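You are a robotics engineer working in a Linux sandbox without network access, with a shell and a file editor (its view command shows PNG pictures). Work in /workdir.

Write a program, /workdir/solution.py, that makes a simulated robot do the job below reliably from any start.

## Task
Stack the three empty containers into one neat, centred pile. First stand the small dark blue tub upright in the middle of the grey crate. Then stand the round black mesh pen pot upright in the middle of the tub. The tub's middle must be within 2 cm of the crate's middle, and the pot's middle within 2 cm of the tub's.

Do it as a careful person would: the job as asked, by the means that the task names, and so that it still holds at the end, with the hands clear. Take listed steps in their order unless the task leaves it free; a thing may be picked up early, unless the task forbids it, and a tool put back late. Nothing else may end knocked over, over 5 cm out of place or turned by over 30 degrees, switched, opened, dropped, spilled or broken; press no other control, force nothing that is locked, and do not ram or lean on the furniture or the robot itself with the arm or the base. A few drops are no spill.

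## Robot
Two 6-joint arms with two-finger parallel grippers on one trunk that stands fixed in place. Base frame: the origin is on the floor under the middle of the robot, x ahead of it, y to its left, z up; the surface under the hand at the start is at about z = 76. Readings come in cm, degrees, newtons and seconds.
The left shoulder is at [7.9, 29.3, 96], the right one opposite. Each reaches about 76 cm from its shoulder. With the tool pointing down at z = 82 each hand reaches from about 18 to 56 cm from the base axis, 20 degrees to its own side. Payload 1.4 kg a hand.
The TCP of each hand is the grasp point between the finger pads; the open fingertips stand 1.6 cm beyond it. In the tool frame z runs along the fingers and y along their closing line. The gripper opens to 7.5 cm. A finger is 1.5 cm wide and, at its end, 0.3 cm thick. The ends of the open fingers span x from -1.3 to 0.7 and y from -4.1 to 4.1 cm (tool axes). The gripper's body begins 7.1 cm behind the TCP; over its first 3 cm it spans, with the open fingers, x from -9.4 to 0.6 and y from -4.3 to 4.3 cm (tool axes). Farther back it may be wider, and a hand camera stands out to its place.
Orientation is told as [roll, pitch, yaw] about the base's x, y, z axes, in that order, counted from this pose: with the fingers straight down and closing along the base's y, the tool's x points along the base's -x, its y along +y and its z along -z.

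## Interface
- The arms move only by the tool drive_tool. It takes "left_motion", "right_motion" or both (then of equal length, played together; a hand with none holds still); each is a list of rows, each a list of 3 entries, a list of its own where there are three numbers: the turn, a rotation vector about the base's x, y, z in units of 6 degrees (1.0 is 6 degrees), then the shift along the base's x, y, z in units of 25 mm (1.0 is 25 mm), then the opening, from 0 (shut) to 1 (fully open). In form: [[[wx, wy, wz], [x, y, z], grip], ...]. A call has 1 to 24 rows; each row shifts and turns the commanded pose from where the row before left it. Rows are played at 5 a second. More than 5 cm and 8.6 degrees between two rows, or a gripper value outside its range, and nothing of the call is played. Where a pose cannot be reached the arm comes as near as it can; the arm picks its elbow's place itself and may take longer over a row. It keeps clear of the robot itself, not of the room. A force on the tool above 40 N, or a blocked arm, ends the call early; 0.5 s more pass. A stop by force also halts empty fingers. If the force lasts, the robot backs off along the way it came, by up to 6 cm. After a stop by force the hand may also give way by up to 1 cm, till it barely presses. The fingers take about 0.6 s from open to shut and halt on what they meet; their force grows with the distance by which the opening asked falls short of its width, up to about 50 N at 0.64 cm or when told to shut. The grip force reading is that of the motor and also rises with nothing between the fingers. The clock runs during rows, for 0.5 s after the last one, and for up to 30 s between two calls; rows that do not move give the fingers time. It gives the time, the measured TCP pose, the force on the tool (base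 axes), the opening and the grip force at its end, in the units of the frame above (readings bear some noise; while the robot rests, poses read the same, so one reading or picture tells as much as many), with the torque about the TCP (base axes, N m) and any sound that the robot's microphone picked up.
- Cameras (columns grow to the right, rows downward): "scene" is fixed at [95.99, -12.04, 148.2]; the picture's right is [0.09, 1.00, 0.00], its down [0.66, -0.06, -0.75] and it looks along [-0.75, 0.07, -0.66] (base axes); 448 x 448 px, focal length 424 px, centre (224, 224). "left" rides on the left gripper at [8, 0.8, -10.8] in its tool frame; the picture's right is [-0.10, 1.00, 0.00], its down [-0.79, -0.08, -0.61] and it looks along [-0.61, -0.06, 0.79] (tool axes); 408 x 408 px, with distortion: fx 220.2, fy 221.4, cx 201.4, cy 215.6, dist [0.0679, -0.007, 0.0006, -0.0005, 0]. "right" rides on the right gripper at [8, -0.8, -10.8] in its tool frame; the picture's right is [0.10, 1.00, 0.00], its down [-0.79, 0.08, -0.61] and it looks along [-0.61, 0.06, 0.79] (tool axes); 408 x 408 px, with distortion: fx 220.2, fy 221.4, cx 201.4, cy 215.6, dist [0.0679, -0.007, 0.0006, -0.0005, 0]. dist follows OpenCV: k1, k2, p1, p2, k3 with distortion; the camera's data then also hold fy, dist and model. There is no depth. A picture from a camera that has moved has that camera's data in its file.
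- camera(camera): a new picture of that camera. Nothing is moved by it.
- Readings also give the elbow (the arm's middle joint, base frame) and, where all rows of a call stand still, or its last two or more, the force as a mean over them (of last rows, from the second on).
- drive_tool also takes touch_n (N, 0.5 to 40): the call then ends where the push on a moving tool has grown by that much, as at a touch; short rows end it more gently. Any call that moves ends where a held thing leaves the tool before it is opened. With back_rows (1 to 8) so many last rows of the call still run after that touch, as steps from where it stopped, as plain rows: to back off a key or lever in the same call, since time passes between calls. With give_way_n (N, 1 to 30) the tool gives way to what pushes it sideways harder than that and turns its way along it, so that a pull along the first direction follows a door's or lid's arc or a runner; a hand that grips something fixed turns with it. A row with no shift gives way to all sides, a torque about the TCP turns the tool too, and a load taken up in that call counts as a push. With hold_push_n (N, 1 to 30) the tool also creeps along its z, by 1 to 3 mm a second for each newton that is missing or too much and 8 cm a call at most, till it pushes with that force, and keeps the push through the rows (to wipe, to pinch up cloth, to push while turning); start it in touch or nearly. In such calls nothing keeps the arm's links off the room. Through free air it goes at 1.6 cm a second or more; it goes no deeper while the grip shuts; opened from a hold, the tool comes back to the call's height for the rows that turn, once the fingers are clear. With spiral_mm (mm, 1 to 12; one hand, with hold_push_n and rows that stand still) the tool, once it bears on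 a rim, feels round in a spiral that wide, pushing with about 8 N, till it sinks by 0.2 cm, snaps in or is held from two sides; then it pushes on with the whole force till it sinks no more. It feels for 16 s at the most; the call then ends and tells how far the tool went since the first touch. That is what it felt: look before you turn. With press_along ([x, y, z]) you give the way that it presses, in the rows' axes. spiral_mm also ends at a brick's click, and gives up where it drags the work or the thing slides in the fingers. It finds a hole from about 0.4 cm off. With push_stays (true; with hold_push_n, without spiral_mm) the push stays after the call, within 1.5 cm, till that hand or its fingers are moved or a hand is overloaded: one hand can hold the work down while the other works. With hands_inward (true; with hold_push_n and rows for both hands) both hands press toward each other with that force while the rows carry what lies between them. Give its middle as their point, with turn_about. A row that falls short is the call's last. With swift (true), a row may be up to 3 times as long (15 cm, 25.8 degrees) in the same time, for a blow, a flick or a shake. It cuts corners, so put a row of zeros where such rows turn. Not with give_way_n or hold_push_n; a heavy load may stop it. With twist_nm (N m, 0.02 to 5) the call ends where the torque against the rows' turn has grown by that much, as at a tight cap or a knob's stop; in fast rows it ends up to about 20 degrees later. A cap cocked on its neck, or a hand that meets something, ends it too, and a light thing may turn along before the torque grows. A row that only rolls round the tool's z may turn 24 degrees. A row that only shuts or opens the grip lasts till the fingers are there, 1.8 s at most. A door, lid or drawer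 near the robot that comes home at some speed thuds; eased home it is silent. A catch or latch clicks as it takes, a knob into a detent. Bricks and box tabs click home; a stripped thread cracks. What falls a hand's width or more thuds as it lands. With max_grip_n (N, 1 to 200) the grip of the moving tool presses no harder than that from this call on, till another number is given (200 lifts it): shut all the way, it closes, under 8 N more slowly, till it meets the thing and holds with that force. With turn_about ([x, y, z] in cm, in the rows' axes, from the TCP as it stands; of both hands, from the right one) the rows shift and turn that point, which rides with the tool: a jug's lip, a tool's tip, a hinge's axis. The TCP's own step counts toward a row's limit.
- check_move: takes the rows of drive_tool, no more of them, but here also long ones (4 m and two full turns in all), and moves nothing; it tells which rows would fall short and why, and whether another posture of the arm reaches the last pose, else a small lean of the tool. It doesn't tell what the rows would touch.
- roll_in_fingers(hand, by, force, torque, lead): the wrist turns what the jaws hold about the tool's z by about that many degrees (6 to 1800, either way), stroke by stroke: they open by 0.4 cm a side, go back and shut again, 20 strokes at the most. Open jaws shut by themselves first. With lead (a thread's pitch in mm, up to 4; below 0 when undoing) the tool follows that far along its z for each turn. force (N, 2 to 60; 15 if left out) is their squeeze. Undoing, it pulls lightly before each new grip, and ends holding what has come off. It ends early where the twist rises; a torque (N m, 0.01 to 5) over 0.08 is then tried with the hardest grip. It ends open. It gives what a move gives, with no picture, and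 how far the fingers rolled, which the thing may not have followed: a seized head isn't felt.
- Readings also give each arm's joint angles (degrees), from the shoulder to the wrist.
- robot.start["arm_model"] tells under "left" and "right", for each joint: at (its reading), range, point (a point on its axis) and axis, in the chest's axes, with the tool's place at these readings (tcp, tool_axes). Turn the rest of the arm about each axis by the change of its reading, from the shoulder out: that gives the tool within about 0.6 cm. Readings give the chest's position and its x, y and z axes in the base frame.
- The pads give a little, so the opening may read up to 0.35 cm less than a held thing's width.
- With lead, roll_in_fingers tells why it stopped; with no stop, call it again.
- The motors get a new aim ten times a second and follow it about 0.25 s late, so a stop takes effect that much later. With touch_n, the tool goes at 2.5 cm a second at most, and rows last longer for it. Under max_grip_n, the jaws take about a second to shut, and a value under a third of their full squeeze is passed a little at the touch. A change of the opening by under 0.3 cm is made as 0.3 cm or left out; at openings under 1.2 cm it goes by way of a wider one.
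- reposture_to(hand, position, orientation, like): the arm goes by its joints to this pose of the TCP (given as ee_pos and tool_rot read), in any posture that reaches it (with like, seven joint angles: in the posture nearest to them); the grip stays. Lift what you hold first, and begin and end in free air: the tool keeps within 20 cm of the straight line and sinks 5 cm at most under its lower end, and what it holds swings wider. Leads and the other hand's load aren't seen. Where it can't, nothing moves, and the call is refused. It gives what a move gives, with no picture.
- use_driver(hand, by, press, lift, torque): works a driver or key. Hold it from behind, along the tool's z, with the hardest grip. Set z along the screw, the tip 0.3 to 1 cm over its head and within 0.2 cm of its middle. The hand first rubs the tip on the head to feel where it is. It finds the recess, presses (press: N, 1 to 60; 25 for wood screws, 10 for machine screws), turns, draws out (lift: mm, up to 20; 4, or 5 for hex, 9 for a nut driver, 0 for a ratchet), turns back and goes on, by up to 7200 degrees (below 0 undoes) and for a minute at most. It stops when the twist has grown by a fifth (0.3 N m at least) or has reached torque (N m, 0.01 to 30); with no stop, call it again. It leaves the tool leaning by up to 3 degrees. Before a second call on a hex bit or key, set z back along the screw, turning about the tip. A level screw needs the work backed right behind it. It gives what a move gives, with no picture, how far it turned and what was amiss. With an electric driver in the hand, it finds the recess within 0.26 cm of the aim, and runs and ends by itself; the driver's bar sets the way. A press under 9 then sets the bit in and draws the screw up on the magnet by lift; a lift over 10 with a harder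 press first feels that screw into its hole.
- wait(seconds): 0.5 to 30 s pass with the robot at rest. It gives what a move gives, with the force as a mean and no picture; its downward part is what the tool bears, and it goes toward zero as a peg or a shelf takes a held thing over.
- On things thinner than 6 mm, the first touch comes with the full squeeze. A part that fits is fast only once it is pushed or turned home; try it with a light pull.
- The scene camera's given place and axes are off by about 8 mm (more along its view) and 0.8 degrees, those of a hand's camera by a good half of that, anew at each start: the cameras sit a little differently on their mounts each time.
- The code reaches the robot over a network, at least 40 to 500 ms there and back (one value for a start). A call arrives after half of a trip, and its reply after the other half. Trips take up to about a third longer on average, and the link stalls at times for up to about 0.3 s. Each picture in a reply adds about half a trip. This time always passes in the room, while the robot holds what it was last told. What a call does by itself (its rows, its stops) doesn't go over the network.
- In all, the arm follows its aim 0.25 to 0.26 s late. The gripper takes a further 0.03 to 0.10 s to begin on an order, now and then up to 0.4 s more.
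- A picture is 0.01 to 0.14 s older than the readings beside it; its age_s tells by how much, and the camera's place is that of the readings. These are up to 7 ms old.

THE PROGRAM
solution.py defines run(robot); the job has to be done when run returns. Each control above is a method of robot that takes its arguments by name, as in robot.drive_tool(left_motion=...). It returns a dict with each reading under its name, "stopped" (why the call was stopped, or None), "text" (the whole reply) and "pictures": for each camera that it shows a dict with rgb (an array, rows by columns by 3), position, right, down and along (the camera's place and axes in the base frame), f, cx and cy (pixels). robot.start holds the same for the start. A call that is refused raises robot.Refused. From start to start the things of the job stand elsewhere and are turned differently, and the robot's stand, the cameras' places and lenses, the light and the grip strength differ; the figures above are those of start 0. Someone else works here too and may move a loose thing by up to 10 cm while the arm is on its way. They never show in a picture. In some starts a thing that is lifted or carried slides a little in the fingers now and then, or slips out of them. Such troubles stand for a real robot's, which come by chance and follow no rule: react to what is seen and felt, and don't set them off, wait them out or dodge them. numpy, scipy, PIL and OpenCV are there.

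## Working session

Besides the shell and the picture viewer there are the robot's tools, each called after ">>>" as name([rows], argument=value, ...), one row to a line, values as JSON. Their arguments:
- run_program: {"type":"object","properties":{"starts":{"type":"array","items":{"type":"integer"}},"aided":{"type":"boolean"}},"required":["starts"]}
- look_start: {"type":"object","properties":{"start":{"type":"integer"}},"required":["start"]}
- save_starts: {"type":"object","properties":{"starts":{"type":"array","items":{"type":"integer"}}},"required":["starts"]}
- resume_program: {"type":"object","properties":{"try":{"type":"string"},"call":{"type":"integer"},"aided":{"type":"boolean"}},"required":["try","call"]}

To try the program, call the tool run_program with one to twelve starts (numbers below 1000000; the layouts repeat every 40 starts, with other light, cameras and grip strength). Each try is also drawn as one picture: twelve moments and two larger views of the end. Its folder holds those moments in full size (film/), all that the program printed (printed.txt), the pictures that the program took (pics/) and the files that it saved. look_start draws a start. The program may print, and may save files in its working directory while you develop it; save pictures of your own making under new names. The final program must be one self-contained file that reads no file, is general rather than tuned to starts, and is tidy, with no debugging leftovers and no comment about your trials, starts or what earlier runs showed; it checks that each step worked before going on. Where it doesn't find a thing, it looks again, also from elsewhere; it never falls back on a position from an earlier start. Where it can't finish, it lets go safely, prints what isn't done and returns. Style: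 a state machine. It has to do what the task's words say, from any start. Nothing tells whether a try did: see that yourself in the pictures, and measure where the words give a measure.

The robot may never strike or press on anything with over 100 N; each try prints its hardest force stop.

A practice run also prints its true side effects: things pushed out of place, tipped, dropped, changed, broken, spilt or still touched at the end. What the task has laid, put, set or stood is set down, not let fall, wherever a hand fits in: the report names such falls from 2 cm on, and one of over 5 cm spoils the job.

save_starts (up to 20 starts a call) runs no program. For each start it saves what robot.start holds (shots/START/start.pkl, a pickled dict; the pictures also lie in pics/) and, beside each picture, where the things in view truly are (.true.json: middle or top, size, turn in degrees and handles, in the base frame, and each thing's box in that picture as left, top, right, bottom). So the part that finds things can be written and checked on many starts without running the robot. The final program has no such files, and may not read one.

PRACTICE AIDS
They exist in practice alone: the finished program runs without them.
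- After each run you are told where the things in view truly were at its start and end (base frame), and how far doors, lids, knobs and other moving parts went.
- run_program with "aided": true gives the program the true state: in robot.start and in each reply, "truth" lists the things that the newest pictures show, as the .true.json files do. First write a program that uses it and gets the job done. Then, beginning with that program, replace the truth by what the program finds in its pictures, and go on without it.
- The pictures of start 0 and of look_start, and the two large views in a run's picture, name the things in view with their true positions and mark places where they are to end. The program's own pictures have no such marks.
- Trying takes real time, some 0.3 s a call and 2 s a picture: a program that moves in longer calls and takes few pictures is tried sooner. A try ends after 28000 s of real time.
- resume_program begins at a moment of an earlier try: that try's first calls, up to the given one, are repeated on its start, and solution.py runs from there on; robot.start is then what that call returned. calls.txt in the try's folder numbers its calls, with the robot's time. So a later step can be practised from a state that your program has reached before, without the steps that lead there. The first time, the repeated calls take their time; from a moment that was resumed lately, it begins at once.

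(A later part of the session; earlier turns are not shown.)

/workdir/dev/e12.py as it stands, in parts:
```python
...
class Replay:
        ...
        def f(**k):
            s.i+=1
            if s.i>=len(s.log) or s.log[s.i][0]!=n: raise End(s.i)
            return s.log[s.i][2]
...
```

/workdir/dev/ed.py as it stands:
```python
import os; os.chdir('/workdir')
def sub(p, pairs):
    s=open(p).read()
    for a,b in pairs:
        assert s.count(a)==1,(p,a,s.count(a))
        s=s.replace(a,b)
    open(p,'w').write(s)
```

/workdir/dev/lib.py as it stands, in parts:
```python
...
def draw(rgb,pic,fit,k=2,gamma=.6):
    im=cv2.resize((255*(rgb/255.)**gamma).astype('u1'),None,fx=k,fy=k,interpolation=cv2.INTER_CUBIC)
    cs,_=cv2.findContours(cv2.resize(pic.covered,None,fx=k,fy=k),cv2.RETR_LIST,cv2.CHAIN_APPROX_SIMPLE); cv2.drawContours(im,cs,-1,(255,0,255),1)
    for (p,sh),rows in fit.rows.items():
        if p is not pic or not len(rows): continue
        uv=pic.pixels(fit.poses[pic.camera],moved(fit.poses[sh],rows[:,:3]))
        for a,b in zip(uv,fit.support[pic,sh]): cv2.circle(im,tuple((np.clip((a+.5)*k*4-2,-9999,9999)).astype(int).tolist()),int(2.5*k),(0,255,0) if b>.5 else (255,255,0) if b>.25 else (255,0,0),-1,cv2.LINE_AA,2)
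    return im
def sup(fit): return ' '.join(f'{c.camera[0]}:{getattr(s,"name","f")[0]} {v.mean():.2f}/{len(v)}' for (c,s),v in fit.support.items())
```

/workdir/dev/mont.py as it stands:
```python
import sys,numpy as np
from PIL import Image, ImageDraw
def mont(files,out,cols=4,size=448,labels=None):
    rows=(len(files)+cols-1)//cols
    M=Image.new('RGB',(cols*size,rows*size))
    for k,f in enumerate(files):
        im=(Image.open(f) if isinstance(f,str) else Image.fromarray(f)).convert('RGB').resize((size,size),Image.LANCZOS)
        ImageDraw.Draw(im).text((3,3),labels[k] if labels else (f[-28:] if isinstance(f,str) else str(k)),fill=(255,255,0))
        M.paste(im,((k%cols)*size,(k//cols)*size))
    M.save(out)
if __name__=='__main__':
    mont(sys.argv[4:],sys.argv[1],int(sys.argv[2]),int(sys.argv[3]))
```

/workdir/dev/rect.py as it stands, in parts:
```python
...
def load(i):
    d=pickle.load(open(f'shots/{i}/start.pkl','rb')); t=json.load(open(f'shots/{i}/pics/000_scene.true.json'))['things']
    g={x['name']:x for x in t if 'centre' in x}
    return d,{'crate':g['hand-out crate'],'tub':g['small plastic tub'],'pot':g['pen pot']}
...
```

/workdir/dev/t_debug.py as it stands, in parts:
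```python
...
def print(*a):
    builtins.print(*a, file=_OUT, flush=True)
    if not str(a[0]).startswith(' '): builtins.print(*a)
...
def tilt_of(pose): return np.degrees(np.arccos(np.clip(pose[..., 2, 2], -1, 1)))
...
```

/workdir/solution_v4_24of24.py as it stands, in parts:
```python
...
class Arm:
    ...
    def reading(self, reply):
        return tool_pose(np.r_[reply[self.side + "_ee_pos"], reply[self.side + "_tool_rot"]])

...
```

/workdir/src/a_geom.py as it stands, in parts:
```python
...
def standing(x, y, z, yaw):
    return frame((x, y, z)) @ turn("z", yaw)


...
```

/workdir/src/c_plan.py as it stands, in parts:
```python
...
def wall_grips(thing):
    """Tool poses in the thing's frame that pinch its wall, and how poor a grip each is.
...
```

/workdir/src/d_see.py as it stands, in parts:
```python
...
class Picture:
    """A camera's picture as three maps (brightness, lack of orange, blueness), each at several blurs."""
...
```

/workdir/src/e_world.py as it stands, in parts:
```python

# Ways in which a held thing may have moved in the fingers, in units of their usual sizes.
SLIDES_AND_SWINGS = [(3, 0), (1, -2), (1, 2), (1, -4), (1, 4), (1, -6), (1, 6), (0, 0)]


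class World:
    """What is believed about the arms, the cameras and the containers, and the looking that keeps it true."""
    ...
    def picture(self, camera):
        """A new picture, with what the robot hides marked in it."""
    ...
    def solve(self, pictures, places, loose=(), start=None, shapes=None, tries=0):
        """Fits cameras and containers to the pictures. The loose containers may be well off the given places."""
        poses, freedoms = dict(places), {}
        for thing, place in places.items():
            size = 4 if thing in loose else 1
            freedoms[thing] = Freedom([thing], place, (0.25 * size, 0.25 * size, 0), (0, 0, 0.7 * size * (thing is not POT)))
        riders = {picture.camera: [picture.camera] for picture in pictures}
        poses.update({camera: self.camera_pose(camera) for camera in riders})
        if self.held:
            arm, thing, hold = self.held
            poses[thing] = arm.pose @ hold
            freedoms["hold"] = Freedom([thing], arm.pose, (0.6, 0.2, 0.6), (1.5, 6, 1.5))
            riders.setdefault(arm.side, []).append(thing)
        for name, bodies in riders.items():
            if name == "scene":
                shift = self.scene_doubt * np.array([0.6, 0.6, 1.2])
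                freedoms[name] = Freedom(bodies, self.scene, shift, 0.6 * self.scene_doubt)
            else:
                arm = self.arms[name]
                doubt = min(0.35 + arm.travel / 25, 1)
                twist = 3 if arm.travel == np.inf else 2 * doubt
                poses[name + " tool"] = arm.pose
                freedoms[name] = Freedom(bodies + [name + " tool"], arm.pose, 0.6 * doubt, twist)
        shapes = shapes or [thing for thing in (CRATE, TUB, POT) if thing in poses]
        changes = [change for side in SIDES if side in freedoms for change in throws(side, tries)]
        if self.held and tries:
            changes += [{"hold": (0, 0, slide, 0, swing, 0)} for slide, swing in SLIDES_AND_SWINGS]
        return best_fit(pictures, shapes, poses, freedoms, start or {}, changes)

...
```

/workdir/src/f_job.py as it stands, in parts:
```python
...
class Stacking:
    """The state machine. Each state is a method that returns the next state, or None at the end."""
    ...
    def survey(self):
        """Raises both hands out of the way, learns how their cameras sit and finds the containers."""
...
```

>>> run_program(starts=[1024,1025,1026,1027,1028,1029,1030,1031,1032,1033,1034,1035])

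```text
start 1024: the program ran to its end; ended at 218 s after 113 calls; force stops 0; side effects: none; picture: runs/023_start1024/film.png
truly, at the start (base frame, cm): small plastic tub middle [54.0, 24.0, 80.5], turned 0.0 degrees; crate top [57.0, -7.0, 77.2], turned -90.0 degrees; pen pot middle [48.0, -37.0, 80.9], turned -90.0 degrees; small plastic tub top [54.0, 24.0, 76.3], turned 0.0 degrees; hand-out crate middle [57.0, -7.0, 84.5], turned -90.0 degrees; wet wipe pack middle [43.4, 73.8, 78.5], turned -40.0 degrees; travel wipe sachet middle [45.3, 78.8, 81.5], turned -78.0 degrees; packing card middle [60.0, -46.0, 76.0], turned -86.0 degrees
truly, at the end (base frame, cm): small plastic tub middle [57.0, -7.0, 81.7], turned -90.0 degrees; pen pot middle [58.0, -6.7, 82.4], turned -72.0 degrees
Done: the tub is 0.2 cm off the crate's middle, the pot 0.8 cm off the tub's.

start 1025: the program ran to its end; ended at 222 s after 115 calls; force stops 0; side effects: none; picture: runs/023_start1025/film.png
truly, at the start (base frame, cm): small plastic tub middle [44.0, 24.0, 80.5], turned 0.0 degrees; crate top [47.0, -7.0, 77.2], turned -90.0 degrees; pen pot middle [38.0, -37.0, 80.9], turned -90.0 degrees; small plastic tub top [44.0, 24.0, 76.3], turned 0.0 degrees; hand-out crate middle [47.0, -7.0, 84.5], turned -90.0 degrees; wet wipe pack middle [33.4, 73.8, 78.5], turned -40.0 degrees; travel wipe sachet middle [35.3, 78.8, 81.5], turned -78.0 degrees; wet wipe pack middle [50.2, 75.9, 83.6], turned -7.0 degrees; wet wipe pack middle [41.4, 80.9, 78.5], turned -37.0 degrees; wet wipe pack middle [60.8, 71.2, 78.5], turned -4.0 degrees; wet wipe pack middle [59.2, 81.5, 87.6], turned -88.0 degrees
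truly, at the end (base frame, cm): small plastic tub middle [46.9, -7.1, 81.7], turned -90.0 degrees; pen pot middle [47.5, -6.5, 82.4], turned -90.0 degrees; packing card middle [50.0, -46.0, 76.0], turned -86.0 degrees; hand-out crate middle [47.0, -7.0, 84.5], turned -90.0 degrees
truly, parts that move: kitchen scale tare button slides from 0 (shut) to 2 (open) mm: -0 at the start, -0 to -0 on the way, -0 at the end
Done: the tub is 0.1 cm off the crate's middle, the pot 0.6 cm off the tub's.

start 1026: the program ran to its end; ended at 174 s after 81 calls; force stops 0; side effects: none; picture: runs/023_start1026/film.png
truly, at the start (base frame, cm): small plastic tub middle [44.0, 34.0, 80.5], turned 0.0 degrees; crate top [47.0, 3.0, 77.2], turned -90.0 degrees; pen pot middle [38.0, -27.0, 80.9], turned -90.0 degrees; small plastic tub top [44.0, 34.0, 76.3], turned 0.0 degrees; hand-out crate middle [47.0, 3.0, 84.5], turned -90.0 degrees
truly, at the end (base frame, cm): small plastic tub middle [46.8, 2.9, 81.7], turned -90.0 degrees; pen pot middle [47.2, 3.3, 82.4], turned -76.0 degrees; small plastic tub top [46.8, 2.9, 77.5], turned -90.0 degrees; packing card middle [50.0, -36.0, 76.0], turned -86.0 degrees; rubber stamp middle [44.0, -55.0, 79.9], turned -80.0 degrees; hand-out crate middle [47.0, 3.0, 84.5], turned -90.0 degrees
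truly, parts that move: kitchen scale tare button slides from 0 (shut) to 2 (open) mm: -0 at the start, -0 to -0 on the way, -0 at the end
Done: the tub is 0.2 cm off the crate's middle, the pot 0.5 cm off the tub's.

start 1027: the program ran to its end; ended at 215 s after 90 calls; force stops 0; side effects: none; picture: runs/023_start1027/film.png
truly, at the start (base frame, cm): small plastic tub middle [44.0, 34.0, 80.5], turned 0.0 degrees; pen pot middle [38.0, -27.0, 80.9], turned -90.0 degrees; small plastic tub top [44.0, 34.0, 76.3], turned 0.0 degrees; hand-out crate middle [47.0, 3.0, 84.5], turned -90.0 degrees; wet wipe pack middle [33.4, 83.8, 78.5], turned -40.0 degrees; travel wipe sachet middle [35.3, 88.8, 81.5], turned -78.0 degrees; wet wipe pack middle [50.2, 85.9, 83.6], turned -7.0 degrees; wet wipe pack middle [41.4, 90.9, 78.5], turned -37.0 degrees; packing card middle [50.0, -36.0, 76.0], turned -86.0 degrees; wet wipe pack middle [60.8, 81.2, 78.5], turned -4.0 degrees
truly, at the end (base frame, cm): small plastic tub middle [46.9, 3.0, 81.7], turned -90.0 degrees; pen pot middle [46.9, 3.2, 82.4], turned -75.0 degrees; packing card middle [50.0, -36.0, 76.0], turned -86.0 degrees; rubber stamp middle [44.0, -55.0, 79.9], turned -80.0 degrees; hand-out crate middle [47.0, 3.0, 84.5], turned -90.0 degrees
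Done: the tub is 0.4 cm off the crate's middle, the pot 0.6 cm off the tub's.

start 1028: the program ran to its end; ended at 196 s after 97 calls; force stops 0; side effects: none; picture: runs/023_start1028/film.png
truly, at the start (base frame, cm): small plastic tub middle [39.0, 34.0, 80.5], turned 0.0 degrees; crate top [42.0, 3.0, 77.2], turned -90.0 degrees; pen pot middle [33.0, -27.0, 80.9], turned -90.0 degrees; small plastic tub top [39.0, 34.0, 76.3], turned 0.0 degrees; hand-out crate middle [42.0, 3.0, 84.5], turned -90.0 degrees; packing card middle [45.0, -36.0, 76.0], turned -86.0 degrees
truly, at the end (base frame, cm): small plastic tub middle [41.9, 2.8, 81.7], turned -90.0 degrees; crate top [42.0, 3.0, 77.2], turned -90.0 degrees; pen pot middle [42.3, 3.4, 82.4], turned -130.0 degrees; small plastic tub top [41.9, 2.8, 77.5], turned -90.0 degrees; packing card middle [45.0, -36.0, 76.0], turned -86.0 degrees; rubber stamp middle [39.0, -55.0, 79.9], turned -80.0 degrees; hand-out crate middle [42.0, 3.0, 84.5], turned -90.0 degrees
lift: the pot is not in the fingers
lift: the pot is not in the fingers
Done: the tub is 0.3 cm off the crate's middle, the pot 0.9 cm off the tub's.

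start 1029: the program ran to its end; ended at 270 s after 131 calls; force stops 0; side effects: none; picture: runs/023_start1029/film.png
truly, at the start (base frame, cm): small plastic tub middle [49.0, 24.0, 80.5], turned 0.0 degrees; crate top [52.0, -7.0, 77.2], turned -90.0 degrees; pen pot middle [43.0, -37.0, 80.9], turned -90.0 degrees; small plastic tub top [49.0, 24.0, 76.3], turned 0.0 degrees; hand-out crate middle [52.0, -7.0, 84.5], turned -90.0 degrees; wet wipe pack middle [38.4, 73.8, 78.5], turned -40.0 degrees; travel wipe sachet middle [40.3, 78.8, 81.5], turned -78.0 degrees; wet wipe pack middle [55.2, 75.9, 83.6], turned -7.0 degrees; wet wipe pack middle [46.4, 80.9, 78.5], turned -37.0 degrees
truly, at the end (base frame, cm): small plastic tub middle [51.8, -6.9, 81.7], turned -91.0 degrees; pen pot middle [52.2, -6.6, 82.4], turned -74.0 degrees; hand-out crate middle [52.0, -7.0, 84.5], turned -90.0 degrees; packing card middle [55.0, -46.0, 76.0], turned -86.0 degrees
truly, parts that move: kitchen scale tare button slides from 0 (shut) to 2 (open) mm: -0 at the start, -0 to -0 on the way, -0 at the end
carry: the right arm stopped in row 8 (right hand): the held thing left the tool; the commanded pose is now the measured one
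Done: the tub is 0.3 cm off the crate's middle, the pot 0.2 cm off the tub's.

start 1030: the program ran to its end; ended at 202 s after 84 calls; force stops 0; side effects: none; picture: runs/023_start1030/film.png
truly, at the start (base frame, cm): small plastic tub middle [39.0, 24.0, 80.5], turned 0.0 degrees; crate top [42.0, -7.0, 77.2], turned -90.0 degrees; pen pot middle [33.0, -37.0, 80.9], turned -90.0 degrees; small plastic tub top [39.0, 24.0, 76.3], turned 0.0 degrees; hand-out crate middle [42.0, -7.0, 84.5], turned -90.0 degrees; wet wipe pack middle [28.4, 73.8, 78.5], turned -40.0 degrees; travel wipe sachet middle [30.3, 78.8, 81.5], turned -78.0 degrees; wet wipe pack middle [45.2, 75.9, 83.6], turned -7.0 degrees; packing card middle [45.0, -46.0, 76.0], turned -86.0 degrees; wet wipe pack middle [36.4, 80.9, 78.5], turned -37.0 degrees; wet wipe pack middle [55.8, 71.2, 78.5], turned -4.0 degrees
truly, at the end (base frame, cm): small plastic tub middle [41.8, -7.1, 81.7], turned 0.0 degrees; crate top [42.0, -7.0, 77.2], turned -90.0 degrees; pen pot middle [41.9, -7.1, 82.4], turned -88.0 degrees; small plastic tub top [41.8, -7.1, 77.5], turned 0.0 degrees; packing card middle [45.0, -46.0, 76.0], turned -86.0 degrees; hand-out crate middle [42.0, -7.0, 84.5], turned -90.0 degrees; rubber stamp middle [39.0, -65.0, 79.9], turned -80.0 degrees
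Done: the tub is 0.2 cm off the crate's middle, the pot 0.5 cm off the tub's.

start 1031: the program ran to its end; ended at 239 s after 110 calls; force stops 0; side effects: none; picture: runs/023_start1031/film.png
truly, at the start (base frame, cm): small plastic tub middle [44.0, 24.0, 80.5], turned 0.0 degrees; crate top [47.1, -6.9, 77.2], turned -90.0 degrees; pen pot middle [38.0, -37.0, 80.9], turned -90.0 degrees; small plastic tub top [44.0, 24.0, 76.3], turned 0.0 degrees; hand-out crate middle [47.1, -6.9, 84.5], turned -90.0 degrees; wet wipe pack middle [33.4, 73.8, 78.5], turned -40.0 degrees; travel wipe sachet middle [35.3, 78.8, 81.5], turned -78.0 degrees; wet wipe pack middle [50.2, 75.9, 83.6], turned -7.0 degrees; packing card middle [50.0, -46.0, 76.0], turned -86.0 degrees; wet wipe pack middle [41.4, 80.9, 78.5], turned -37.0 degrees
truly, at the end (base frame, cm): small plastic tub middle [47.3, -7.3, 81.7], turned -91.0 degrees; pen pot middle [47.8, -6.8, 82.4], turned -93.0 degrees; hand-out crate middle [47.1, -6.9, 84.5], turned -90.0 degrees; packing card middle [50.0, -46.0, 76.0], turned -86.0 degrees
truly, parts that move: kitchen scale tare button slides from 0 (shut) to 2 (open) mm: -0 at the start, -0 to -0 on the way, -0 at the end
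Done: the tub is 0.4 cm off the crate's middle, the pot 1.0 cm off the tub's.

start 1032: the program ran to its end; ended at 258 s after 147 calls; force stops 0; side effects: none; picture: runs/023_start1032/film.png
truly, at the start (base frame, cm): small plastic tub middle [44.0, 24.0, 80.5], turned 0.0 degrees; crate top [47.0, -7.0, 77.2], turned -90.0 degrees; pen pot middle [38.0, -37.0, 80.9], turned -90.0 degrees; small plastic tub top [44.0, 24.0, 76.3], turned 0.0 degrees; hand-out crate middle [47.0, -7.0, 84.5], turned -90.0 degrees; packing card middle [50.0, -46.0, 76.0], turned -86.0 degrees
truly, at the end (base frame, cm): small plastic tub middle [47.0, -7.0, 81.7], turned -90.0 degrees; pen pot middle [46.8, -7.1, 82.4], turned -80.0 degrees; hand-out crate middle [47.0, -7.0, 84.5], turned -90.0 degrees; packing card middle [50.0, -46.0, 76.0], turned -86.0 degrees
truly, parts that move: kitchen scale tare button slides from 0 (shut) to 2 (open) mm: -0 at the start, -0 to -0 on the way, -0 at the end
Done: the tub is 0.1 cm off the crate's middle, the pot 0.9 cm off the tub's.

start 1033: the program ran to its end; ended at 169 s after 86 calls; force stops 0; side effects: none; picture: runs/023_start1033/film.png
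truly, at the start (base frame, cm): small plastic tub middle [49.0, 24.0, 80.5], turned 0.0 degrees; crate top [52.0, -7.0, 77.2], turned -90.0 degrees; pen pot middle [43.0, -37.0, 80.9], turned -90.0 degrees; small plastic tub top [49.0, 24.0, 76.3], turned 0.0 degrees; hand-out crate middle [52.0, -7.0, 84.5], turned -90.0 degrees; wet wipe pack middle [38.4, 73.8, 78.5], turned -40.0 degrees; packing card middle [55.0, -46.0, 76.0], turned -86.0 degrees; travel wipe sachet middle [40.3, 78.8, 81.5], turned -78.0 degrees; wet wipe pack middle [55.2, 75.9, 83.6], turned -7.0 degrees
truly, at the end (base frame, cm): small plastic tub middle [52.1, -7.1, 81.7], turned -92.0 degrees; pen pot middle [52.3, -6.9, 82.4], turned -77.0 degrees; hand-out crate middle [52.0, -7.0, 84.5], turned -90.0 degrees; packing card middle [55.0, -46.0, 76.0], turned -86.0 degrees
truly, parts that move: kitchen scale tare button slides from 0 (shut) to 2 (open) mm: -0 at the start, -0 to -0 on the way, -0 at the end
Done: the tub is 0.1 cm off the crate's middle, the pot 0.2 cm off the tub's.

start 1034: the program ran to its end; ended at 192 s after 85 calls; force stops 0; side effects: none; picture: runs/023_start1034/film.png
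truly, at the start (base frame, cm): small plastic tub middle [44.0, 34.0, 80.5], turned 0.0 degrees; pen pot middle [38.0, -27.0, 80.9], turned -90.0 degrees; small plastic tub top [44.0, 34.0, 76.3], turned 0.0 degrees; hand-out crate middle [47.0, 3.0, 84.5], turned -90.0 degrees; wet wipe pack middle [33.4, 83.8, 78.5], turned -40.0 degrees
truly, at the end (base frame, cm): small plastic tub middle [46.9, 2.7, 81.7], turned -1.0 degrees; pen pot middle [47.1, 2.5, 82.4], turned -94.0 degrees; packing card middle [50.0, -36.0, 76.0], turned -86.0 degrees; rubber stamp middle [44.0, -55.0, 79.9], turned -80.0 degrees; hand-out crate middle [47.0, 3.0, 84.5], turned -90.0 degrees
truly, parts that move: kitchen scale tare button slides from 0 (shut) to 2 (open) mm: -0 at the start, -0 to -0 on the way, -0 at the end
Done: the tub is 0.4 cm off the crate's middle, the pot 0.4 cm off the tub's.

start 1035: the program ran to its end; ended at 203 s after 91 calls; force stops 0; side effects: none; picture: runs/023_start1035/film.png
truly, at the start (base frame, cm): small plastic tub middle [39.0, 24.0, 80.5], turned 0.0 degrees; crate top [42.0, -7.0, 77.2], turned -90.0 degrees; pen pot middle [33.0, -37.0, 80.9], turned -90.0 degrees; small plastic tub top [39.0, 24.0, 76.3], turned 0.0 degrees; hand-out crate middle [42.0, -7.0, 84.5], turned -90.0 degrees; wet wipe pack middle [28.4, 73.8, 78.5], turned -40.0 degrees; wet wipe pack middle [45.2, 75.9, 83.6], turned -7.0 degrees; travel wipe sachet middle [30.3, 78.8, 81.5], turned -78.0 degrees; wet wipe pack middle [36.4, 80.9, 78.5], turned -37.0 degrees; wet wipe pack middle [55.8, 71.2, 78.5], turned -4.0 degrees; wet wipe pack middle [54.2, 81.5, 87.6], turned -88.0 degrees; packing card middle [45.0,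 -46.0, 76.0], turned -86.0 degrees
truly, at the end (base frame, cm): small plastic tub middle [41.6, -7.4, 81.7], turned -1.0 degrees; crate top [42.0, -7.0, 77.2], turned -90.0 degrees; pen pot middle [41.3, -7.4, 82.4], turned -90.0 degrees; small plastic tub top [41.6, -7.4, 77.5], turned -1.0 degrees; packing card middle [45.0, -46.0, 76.0], turned -86.0 degrees; hand-out crate middle [42.0, -7.0, 84.5], turned -90.0 degrees; rubber stamp middle [39.0, -65.0, 79.9], turned -80.0 degrees
Done: the tub is 0.4 cm off the crate's middle, the pot 0.3 cm off the tub's.
```

```bash
cd /workdir && for s in 1028 1029 1032; do echo "== $s"; ls runs/023_start$s/pics | grep png | sed 's/.png//' | tr '\n' ' '; echo; done
```

```text
== 1028
000_left 000_right 000_scene 004_left 005_right 006_scene 007_left 008_right 012_scene 013_left 015_scene 016_left 019_scene 020_left 024_scene 025_left 029_scene 030_left 033_scene 034_left 038_scene 039_left 041_scene 042_left 052_scene 053_left 058_scene 059_right 061_scene 062_right 064_scene 065_right 067_scene 068_right 070_scene 071_right 075_scene 076_right 078_scene 079_right 082_scene 083_right 087_scene 088_right 090_scene 091_right 094_scene 095_right 104_scene 105_right 108_scene 109_left 110_right 
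== 1029
000_left 000_right 000_scene 004_left 005_right 006_scene 007_left 008_right 012_scene 013_left 018_scene 019_left 022_scene 023_left 028_scene 029_left 031_scene 032_left 034_scene 035_left 041_scene 042_left 046_scene 047_left 050_scene 051_left 054_scene 055_left 062_scene 063_left 067_scene 068_left 071_scene 072_left 075_scene 076_left 084_scene 085_left 090_scene 091_right 094_scene 095_right 097_scene 098_right 102_scene 103_right 109_scene 110_right 114_scene 115_right 117_scene 118_right 120_scene 121_right 124_scene 125_right 129_scene 130_right 132_scene 133_right 135_scene 136_right 143_scene 144_right 146_scene 147_left 148_right 
== 1032
000_left 000_right 000_scene 004_left 005_right 006_scene 007_left 008_right 012_scene 013_left 017_scene 018_left 021_scene 022_left 026_scene 027_left 029_scene 030_left 033_scene 034_left 039_scene 040_left 044_scene 045_left 047_scene 048_left 051_scene 052_left 059_scene 060_left 064_scene 065_left 068_scene 069_left 071_scene 072_left 081_scene 082_left 087_scene 088_right 091_scene 092_right 094_scene 095_right 099_scene 100_right 104_scene 105_right 107_scene 108_right 111_scene 112_right 122_scene 123_right 126_scene 127_right 130_scene 131_right 133_scene 134_right 139_scene 140_right 142_scene 143_right 146_scene 147_right 158_scene 159_right 161_scene 162_left 163_right 
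```

View /workdir/runs/023_start1028/film.png

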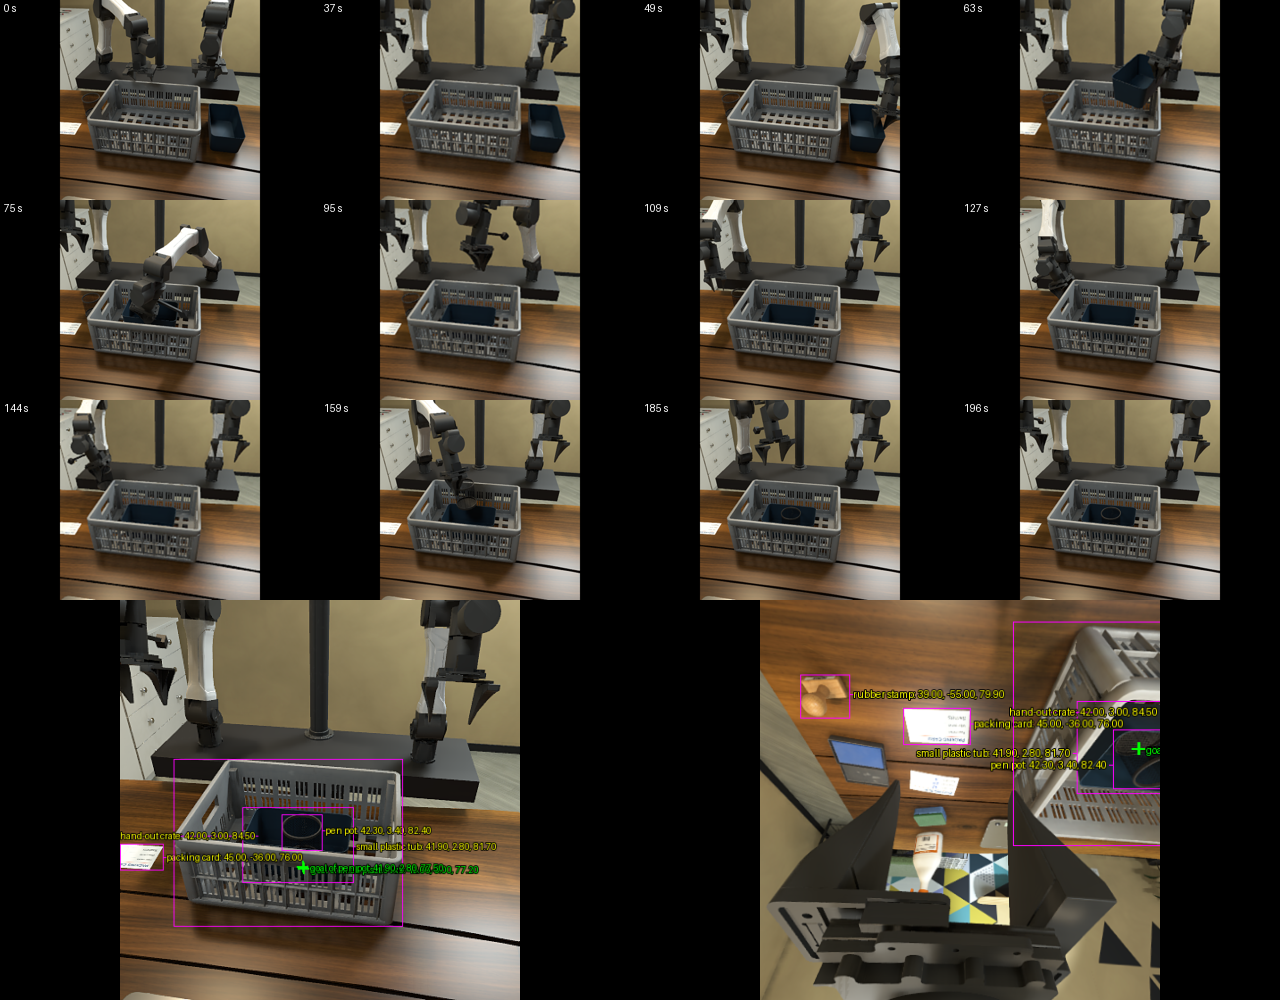

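```bash
cd /workdir && P=runs/023_start1028/pics; python dev/mont.py /tmp/m1028.png 5 300 $P/058_scene.png $P/070_scene.png $P/075_scene.png $P/078_scene.png $P/082_scene.png $P/059_right.png $P/071_right.png $P/076_right.png $P/079_right.png $P/083_right.png; P=runs/023_start1029/pics; python dev/mont.py /tmp/m1029.png 4 300 $P/102_scene.png $P/109_scene.png $P/114_scene.png $P/143_scene.png $P/103_right.png $P/110_right.png $P/115_right.png $P/144_right.png
```

```text
(no output)
```

View /tmp/m1028.png

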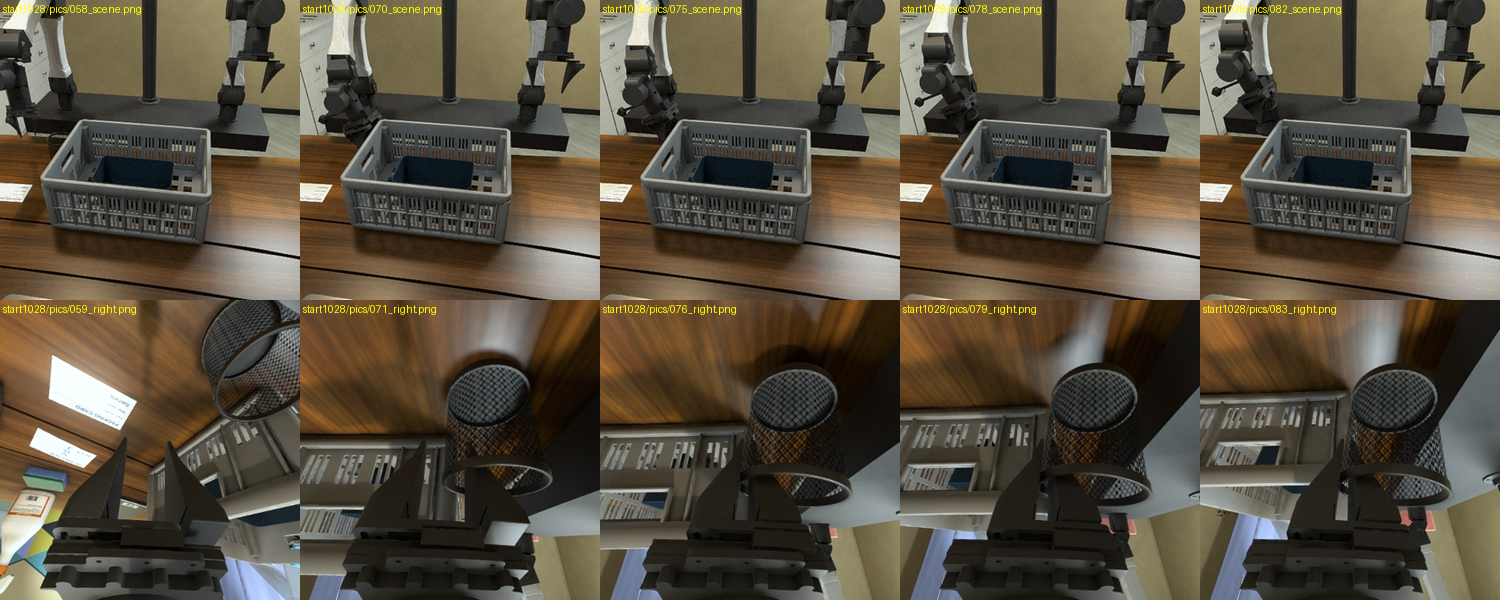

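View /tmp/m1029.png

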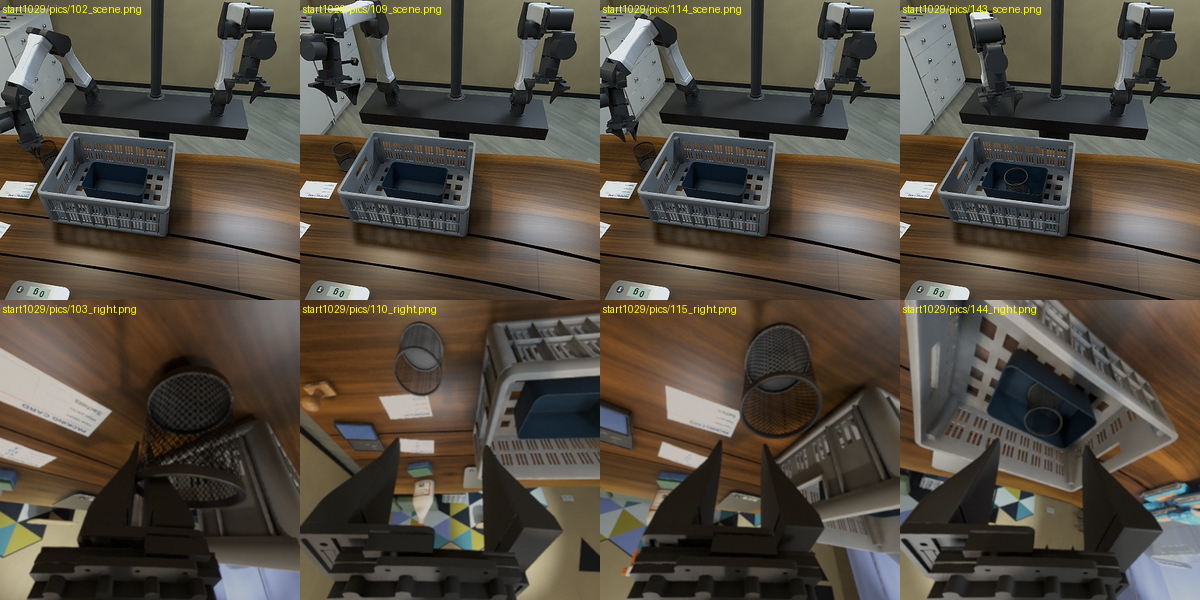

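```bash
cd /workdir && cp solution.py solution_v5_12of12.py && rm -rf src_v5 && cp -r src src_v5 && cat src/*.py dev/t_debug.py > solution.py
```

```text
(no output)
```

>>> run_program(starts=[1028,1032], aided=true)

```text
start 1028: the program ran to its end; ended at 182 s after 82 calls; force stops 0; side effects: none; picture: runs/024_start1028/film.png
truly, at the start (base frame, cm): small plastic tub middle [39.0, 34.0, 80.5], turned 0.0 degrees; crate top [42.0, 3.0, 77.2], turned -90.0 degrees; pen pot middle [33.0, -27.0, 80.9], turned -90.0 degrees; small plastic tub top [39.0, 34.0, 76.3], turned 0.0 degrees; hand-out crate middle [42.0, 3.0, 84.5], turned -90.0 degrees; packing card middle [45.0, -36.0, 76.0], turned -86.0 degrees
truly, at the end (base frame, cm): small plastic tub middle [41.3, 3.1, 81.7], turned -90.0 degrees; crate top [42.0, 3.0, 77.2], turned -90.0 degrees; pen pot middle [41.9, 3.7, 82.4], turned -91.0 degrees; small plastic tub top [41.3, 3.1, 77.5], turned -90.0 degrees; packing card middle [45.0, -36.0, 76.0], turned -86.0 degrees; rubber stamp middle [39.0, -55.0, 79.9], turned -80.0 degrees; hand-out crate middle [42.0, 3.0, 84.5], turned -90.0 degrees
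truly, parts that move: kitchen scale tare button slides from 0 (shut) to 2 (open) mm: -0 at the start, -0 to -0 on the way, -0 at the end
Done: the tub is 0.6 cm off the crate's middle, the pot 1.0 cm off the tub's.

start 1032: the program ran to its end; ended at 245 s after 120 calls; force stops 0; side effects: none; picture: runs/024_start1032/film.png
truly, at the start (base frame, cm): small plastic tub middle [44.0, 24.0, 80.5], turned 0.0 degrees; crate top [47.0, -7.0, 77.2], turned -90.0 degrees; pen pot middle [38.0, -37.0, 80.9], turned -90.0 degrees; small plastic tub top [44.0, 24.0, 76.3], turned 0.0 degrees; hand-out crate middle [47.0, -7.0, 84.5], turned -90.0 degrees; packing card middle [50.0, -46.0, 76.0], turned -86.0 degrees
truly, at the end (base frame, cm): small plastic tub middle [47.1, -7.2, 81.7], turned -90.0 degrees; pen pot middle [47.8, -6.7, 82.4], turned -86.0 degrees; hand-out crate middle [47.0, -7.0, 84.5], turned -90.0 degrees; packing card middle [50.0, -46.0, 76.0], turned -86.0 degrees
truly, parts that move: kitchen scale tare button slides from 0 (shut) to 2 (open) mm: -0 at the start, -0 to -0 on the way, -0 at the end
Done: the tub is 0.2 cm off the crate's middle, the pot 0.2 cm off the tub's.
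```

```bash
cd /workdir && cp solution_v5_12of12.py solution.py; for s in 1028 1032; do echo "--- $s"; grep -E '^  look|^ ==|^   plan|^[a-z]' runs/024_start$s/dbg.txt | awk '/plan right pot|plan left pot/{f=1} f' | sed -E 's/ c\[[^]]*\](e\[[^]]*\])?//; s/miss\[\]//; s/ h\[[^]]*\]\[[^]]*\]//; s/ cpu[0-9]+//' | cut -c1-215; done
```

```text
--- 1028
   plan right pot->tub merit 2.70 margin 2.52 grip[2.0, -3.0, 7.2] [35.7, -30.0, 83.2, 0.0, -20.0, 40.0] [43.6, 0.1, 84.7, 0.0, -20.0, 40.4]
 == approach t97.9
  look10 ['p']  t[41.7, 3.1, 81.8]e[0.4, -0.0, 0.0] p[33.5, -27.0, 80.9]e[0.5, -0.0, 0.0] sc0.68/319 st0.60/131 sp0.69/151 rc0.54/65 rt0.56/27 rp0.64/198 2.4s 
  look11 ['p']  t[41.7, 3.1, 81.8]e[0.4, 0.0, 0.0] p[33.7, -26.9, 80.9]e[0.7, 0.1, 0.0] sc0.68/319 st0.61/131 sp0.67/132 rc0.50/59 rp0.62/187 2.2s 
 == grasp t117.5
  look12 ['p']  t[41.7, 3.1, 81.8]e[0.4, -0.0, 0.0] p[33.5, -27.1, 80.9]e[0.5, -0.1, 0.0] sc0.68/319 st0.61/131 sp0.65/76 rc0.23/24 rp0.70/161 2.6s 
 == lift t129.1
  look13 []  t[41.7, 3.1, 81.8]e[0.4, 0.0, 0.0] p[33.3, -26.8, 84.2]e[0.6, -0.2, -0.2]tilt6/6 sc0.67/319 st0.61/131 sp0.61/100 rc0.65/29 rp0.65/134 1.4s hold[-0.2, 0.1, 0.2, -4.6, -1.4, 1.5]
 == carry t130.5
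  look14 ['t']  t[41.7, 3.1, 81.8]e[0.4, -0.0, 0.0] p[40.9, 1.3, 95.2]e[0.4, -0.0, 0.0]tilt6/5 sc0.66/301 st0.48/131 sp0.63/131 rc0.65/105 rt0.66/125 rp0.74/136 5.6s hold[0.2, 0.1, 0.7, -4.4, 1.4, 1.3]
  look15 []  t[41.7, 3.1, 81.8]e[0.4, -0.0, 0.0] p[41.5, 2.5, 85.7]e[0.2, -0.3, 0.1]tilt2/0 sc0.66/289 st0.54/112 sp0.53/89 rc0.72/44 rt0.87/88 rp0.61/136 2.0s hold[0.3, 0.0, 0.6, -4.5, -0.2, 1.1]
 == align t149.9
  look16 []  t[41.7, 3.1, 81.8]e[0.4, -0.0, 0.0] p[41.8, 3.1, 83.5]e[0.3, -0.2, 0.1]tilt1/2 sc0.66/292 st0.48/106 sp0.37/77 rc0.81/27 rt0.89/74 rp0.58/136 1.5s hold[0.2, 0.0, 0.6, -4.7, -0.8, 1.1]
 == set_down t154.3
 == inspect t163.5
  look17 ['c', 't', 'p']  t[41.7, 3.1, 81.8]e[0.4, -0.0, 0.0] p[42.4, 3.8, 82.4]e[0.5, 0.1, 0.0] sc0.68/320 st0.54/131 sp0.60/138 rc0.76/316 rt0.66/203 rp0.53/188 9.2s 
 == decide t167.9
 == finish t167.9
  look18 ['c', 't', 'p']  t[41.6, 3.1, 81.8]e[0.3, -0.0, 0.0] p[42.4, 3.6, 82.4]e[0.5, -0.1, 0.0] sc0.66/319 st0.52/131 sp0.65/136 lc0.70/178 lt0.79/145 lp0.60/171 rc0.70/108 rt0.72/73 rp0.56/81 15.4s 
--- 1032
   plan right pot->tub merit 2.77 margin 3.00 grip[1.3, -3.4, 7.2] [39.7, -40.6, 83.2, 0.0, -15.0, 30.0] [48.7, -10.9, 84.7, 0.0, -15.0, 29.6]
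 == approach t145.7
  look17 ['p']  t[47.4, -7.4, 81.8]e[0.3, -0.2, 0.0] p[37.2, -37.2, 80.9]e[4.6, 0.2, 0.0] sc0.71/343 st0.86/135 sp0.81/172 rc0.48/55 rt0.72/28 rp0.15/197 3.4s 
  look18 ['p']  t[47.5, -7.4, 81.8]e[0.4, -0.2, 0.0] p[33.1, -37.6, 80.9]e[0.5, -0.2, 0.0] sc0.71/343 st0.86/135 sp0.87/144 rc0.46/46 rt0.75/4 rp0.60/198 2.7s 
 == decide t166.1
   plan right pot->tub merit 2.77 margin 3.00 grip[1.3, -3.4, 7.2] [34.4, -41.0, 83.2, 0.0, -15.0, 30.0] [48.7, -10.9, 84.7, 0.0, -15.0, 29.6]
 == approach t166.1
  look19 ['p']  t[47.4, -7.4, 81.8]e[0.3, -0.2, 0.0] p[32.9, -37.6, 80.9]e[0.3, -0.2, 0.0] sc0.71/343 st0.86/135 sp0.83/185 rc0.53/69 rt0.27/22 rp0.64/192 2.7s 
  look20 ['p']  t[47.4, -7.5, 81.8]e[0.3, -0.3, 0.0] p[32.9, -37.7, 80.9]e[0.3, -0.3, 0.0] sc0.71/343 st0.86/135 sp0.83/166 rc0.42/52 rp0.65/185 2.6s 
 == grasp t176.6
  look21 ['p']  t[47.4, -7.5, 81.8]e[0.3, -0.3, 0.0] p[32.8, -37.7, 80.9]e[0.2, -0.3, 0.0] sc0.71/337 st0.87/135 sp0.84/116 rc0.53/34 rp0.64/160 1.9s 
 == lift t188.0
  look22 []  t[47.4, -7.5, 81.8]e[0.3, -0.3, 0.0] p[32.4, -37.6, 84.3]e[0.2, -0.2, -0.1]tilt5/6 sc0.71/337 st0.86/135 sp0.85/129 rc0.60/30 rp0.63/136 2.1s hold[-0.0, 0.0, -0.2, -4.6, 0.7, 1.2]
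 == carry t189.5
  look23 ['t']  t[47.4, -7.5, 81.8]e[0.3, -0.3, 0.0] p[46.8, -10.2, 95.8]e[0.3, -0.5, 0.0]tilt4/4 sc0.70/311 st0.68/135 sp0.53/97 rc0.70/128 rt0.60/161 rp0.79/134 6.9s hold[-0.0, 0.0, -0.3, -5.0, 1.9, 1.3]
  look24 []  t[47.4, -7.5, 81.8]e[0.3, -0.3, 0.0] p[47.0, -8.0, 85.7]e[0.1, -0.6, 0.1]tilt1/1 sc0.71/315 st0.81/108 sp0.46/57 rc0.82/43 rt0.67/121 rp0.62/133 1.4s hold[0.2, -0.1, -0.3, -5.7, 1.1, 1.4]
 == align t212.1
  look25 []  t[47.4, -7.5, 81.8]e[0.3, -0.3, 0.0] p[47.5, -7.5, 83.4]e[0.2, -0.5, 0.1]tilt0/2 sc0.71/318 st0.79/105 sp0.60/48 rc0.79/38 rt0.69/106 rp0.54/131 1.8s hold[0.1, -0.1, -0.3, -5.3, 0.6, 1.2]
 == set_down t216.0
 == inspect t226.6
  look26 ['c', 't', 'p']  t[47.4, -7.5, 81.8]e[0.3, -0.3, 0.0] p[48.5, -7.1, 82.4]e[0.7, -0.4, 0.0] sc0.72/343 st0.83/135 sp0.57/152 rc0.70/287 rt0.65/185 rp0.45/190 8.9s 
 == decide t231.5
 == finish t231.5
  look27 ['c', 't', 'p']  t[47.2, -7.5, 81.8]e[0.1, -0.3, 0.0] p[47.3, -7.3, 82.4]e[-0.5, -0.6, 0.0] sc0.71/344 st0.67/136 sp0.53/161 lc0.81/98 lt0.67/70 lp0.66/93 rc0.71/221 rt0.74/143 rp0.58/159 16.8s 
```

```bash
cd /workdir && export OMP_NUM_THREADS=1 OPENBLAS_NUM_THREADS=1 && cat runs/023_start1028/pics/076_right.json | head -c 700; echo; cat > dev/e15.py <<'EOF'
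exec(open('dev/e12.py').read().split('look=World.look')[0])
import json
from PIL import Image
log=pickle.load(open('runs/024_start1028/log.pkl','rb')); J=Stacking(Replay(log)); J.survey(); w=J.world; arm=w.arms['right']
st=log[0][2]; toldmount=np.linalg.inv(arm.reading(st))@Picture('right',st['pictures']['right']).told
def data(n):
    d=json.load(open(f'runs/023_start1028/pics/{n}.json')); d['rgb']=np.array(Image.open(f'runs/023_start1028/pics/{n}.png').convert('RGB'))
    return {**st['pictures'][n[4:]],**{k:v for k,v in d.items() if k in ('rgb','position','right','down','along')}}
class Cam:
    def camera(s,camera): return {'pictures':{camera:s.d[camera]}}
w.robot=Cam(); w.places={CRATE:w.places[CRATE],TUB:w.places[CRATE]@standing(0,0,1.2,0)}; grips=wall_grips(POT)[0][:20]
ims=[]
for a,b in (('075_scene','076_right'),('078_scene','079_right'),('082_scene','083_right')):
    w.robot.d={'scene':data(a),'right':data(b)}; arm.read=Picture('right',w.robot.d['right']).told@np.linalg.inv(toldmount); arm.opening=.5
    pics=[w.picture('scene'),w.picture('right')]; res=[]
    for g in grips:
        w.held=arm,POT,np.linalg.inv(g); f=w.solve(pics,w.places,tries=0); res.append((f.score,g))
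    g=max(res,key=lambda r:r[0])[1]; w.held=arm,POT,np.linalg.inv(g); f=w.solve(pics,w.places,tries=6)
    print(b,sup(f),g[:3,3],180-tilt_of(g)); ims.append(draw(w.robot.d['right']['rgb'],pics[1],f))
mont(ims,'/tmp/f.png',3,500)
EOF
python dev/e15.py
```

```text
{"position": [26.63, -35.78, 92.39], "right": [-0.9984, 0.0564, 0.001], "down": [0.0276, 0.4736, 0.8803], "along": [0.0492, 0.8789, -0.4744], "f": 220.2, "cx": 201.4, "cy": 215.6, "fy": 221.4, "dist": [0.0679, -0.007, 0.0006, -0.0005, 0], "model": "radial", "age_s": 0.084}
076_right s:c 0.68/313 s:t 0.78/90 s:p 0.52/32 r:c 0.54/22 r:p 0.60/132 [0.40 3.62 7.20] 19.99999999999997
079_right s:c 0.69/322 s:t 0.76/90 s:p 0.47/63 r:c 0.58/27 r:p 0.47/135 [0.00 3.62 7.20] 30.0
083_right s:c 0.68/322 s:t 0.78/90 s:p 0.55/47 r:c 0.40/80 r:t 0.69/16 r:p 0.70/128 [0.20 3.62 7.20] 25.0
```

View /tmp/f.png

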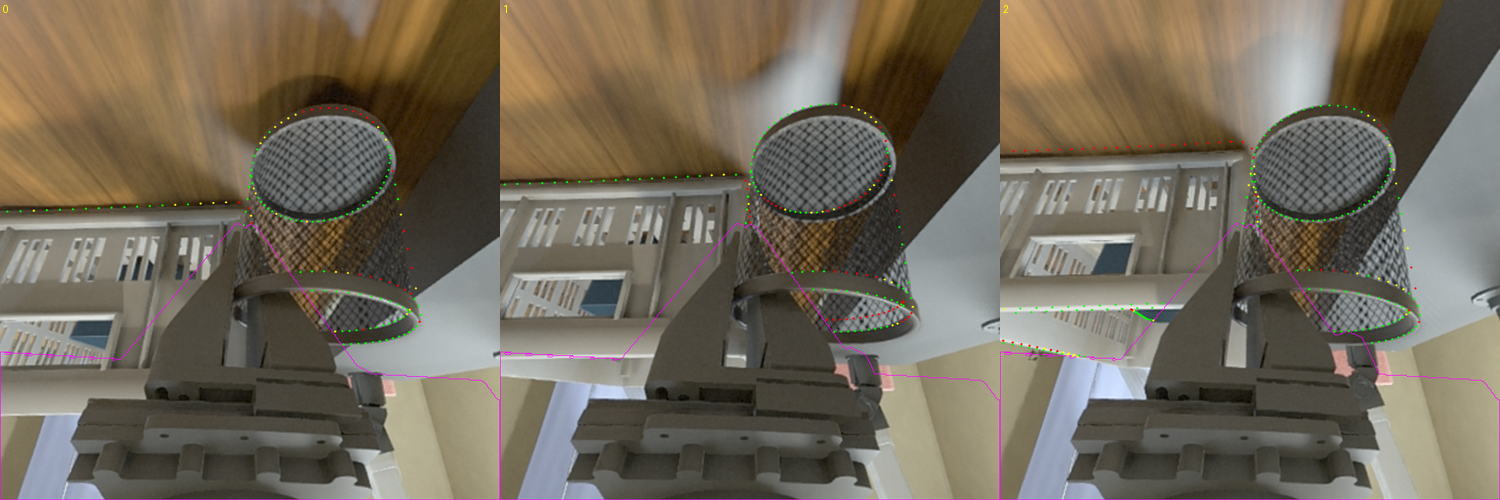

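```bash
cd /workdir && export OMP_NUM_THREADS=1 OPENBLAS_NUM_THREADS=1 && PYTHONPATH=dev python - <<'EOF'
from ed import sub
sub('src/e_world.py',[("""# Ways in which a held thing may have moved in the fingers, in units of their usual sizes.
SLIDES_AND_SWINGS = [(3, 0), (1, -2), (1, 2), (1, -4), (1, 4), (1, -6), (1, 6), (0, 0)]
""","""# Ways in which a held thing may have moved in the fingers (slide, sag, swing), in units of their usual sizes.
HOLD_CHANGES = [(0, -3, 0), (0, 3, 0), (3, 0, 0)] + [(1, 0, swing) for swing in (-2, 2, -4, 4, -6, 6)] + [(0, 0, 0)]
"""),
("""[{"hold": (0, 0, slide, 0, swing, 0)} for slide, swing in SLIDES_AND_SWINGS]""","""[{"hold": (0, 0, *change, 0)} for change in HOLD_CHANGES]""")])
EOF
cat > dev/e16.py <<'EOF'
exec(open('dev/e15.py').read().split('ims=[]')[0])
NEW=list(HOLD_CHANGES); OLD=NEW[2:]
for a,b in (('075_scene','076_right'),('078_scene','079_right'),('082_scene','083_right')):
    w.robot.d={'scene':data(a),'right':data(b)}; arm.read=Picture('right',w.robot.d['right']).told@np.linalg.inv(toldmount); arm.opening=.5
    pics=[w.picture('scene'),w.picture('right')]
    for name,H in (('old',OLD),('new',NEW)):
        HOLD_CHANGES[:]=H; out=[]
        for g in grips[4:16]:
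            if (np.linalg.inv(g))[1,3]<0: continue
            w.held=arm,POT,np.linalg.inv(g); f=w.solve(pics,w.places,tries=6); out.append(f'{f.support[pics[1],POT].mean():.2f}/{f.score:.0f}')
        print(b,name,*out,flush=True)
EOF
python dev/e16.py
```

```text
076_right old 0.29/162 0.60/205 0.60/206 0.33/168 0.36/174 0.30/165
076_right new 0.31/162 0.60/205 0.60/206 0.60/206 0.36/174 0.30/165
079_right old 0.30/173 0.69/223 0.43/190 0.46/200 0.47/199 0.46/198
079_right new 0.29/173 0.69/223 0.69/225 0.69/225 0.69/224 0.46/198
083_right old 0.61/230 0.61/232 0.70/235 0.70/236 0.70/236 0.70/235
083_right new 0.61/230 0.61/232 0.70/235 0.70/236 0.70/236 0.70/235
```

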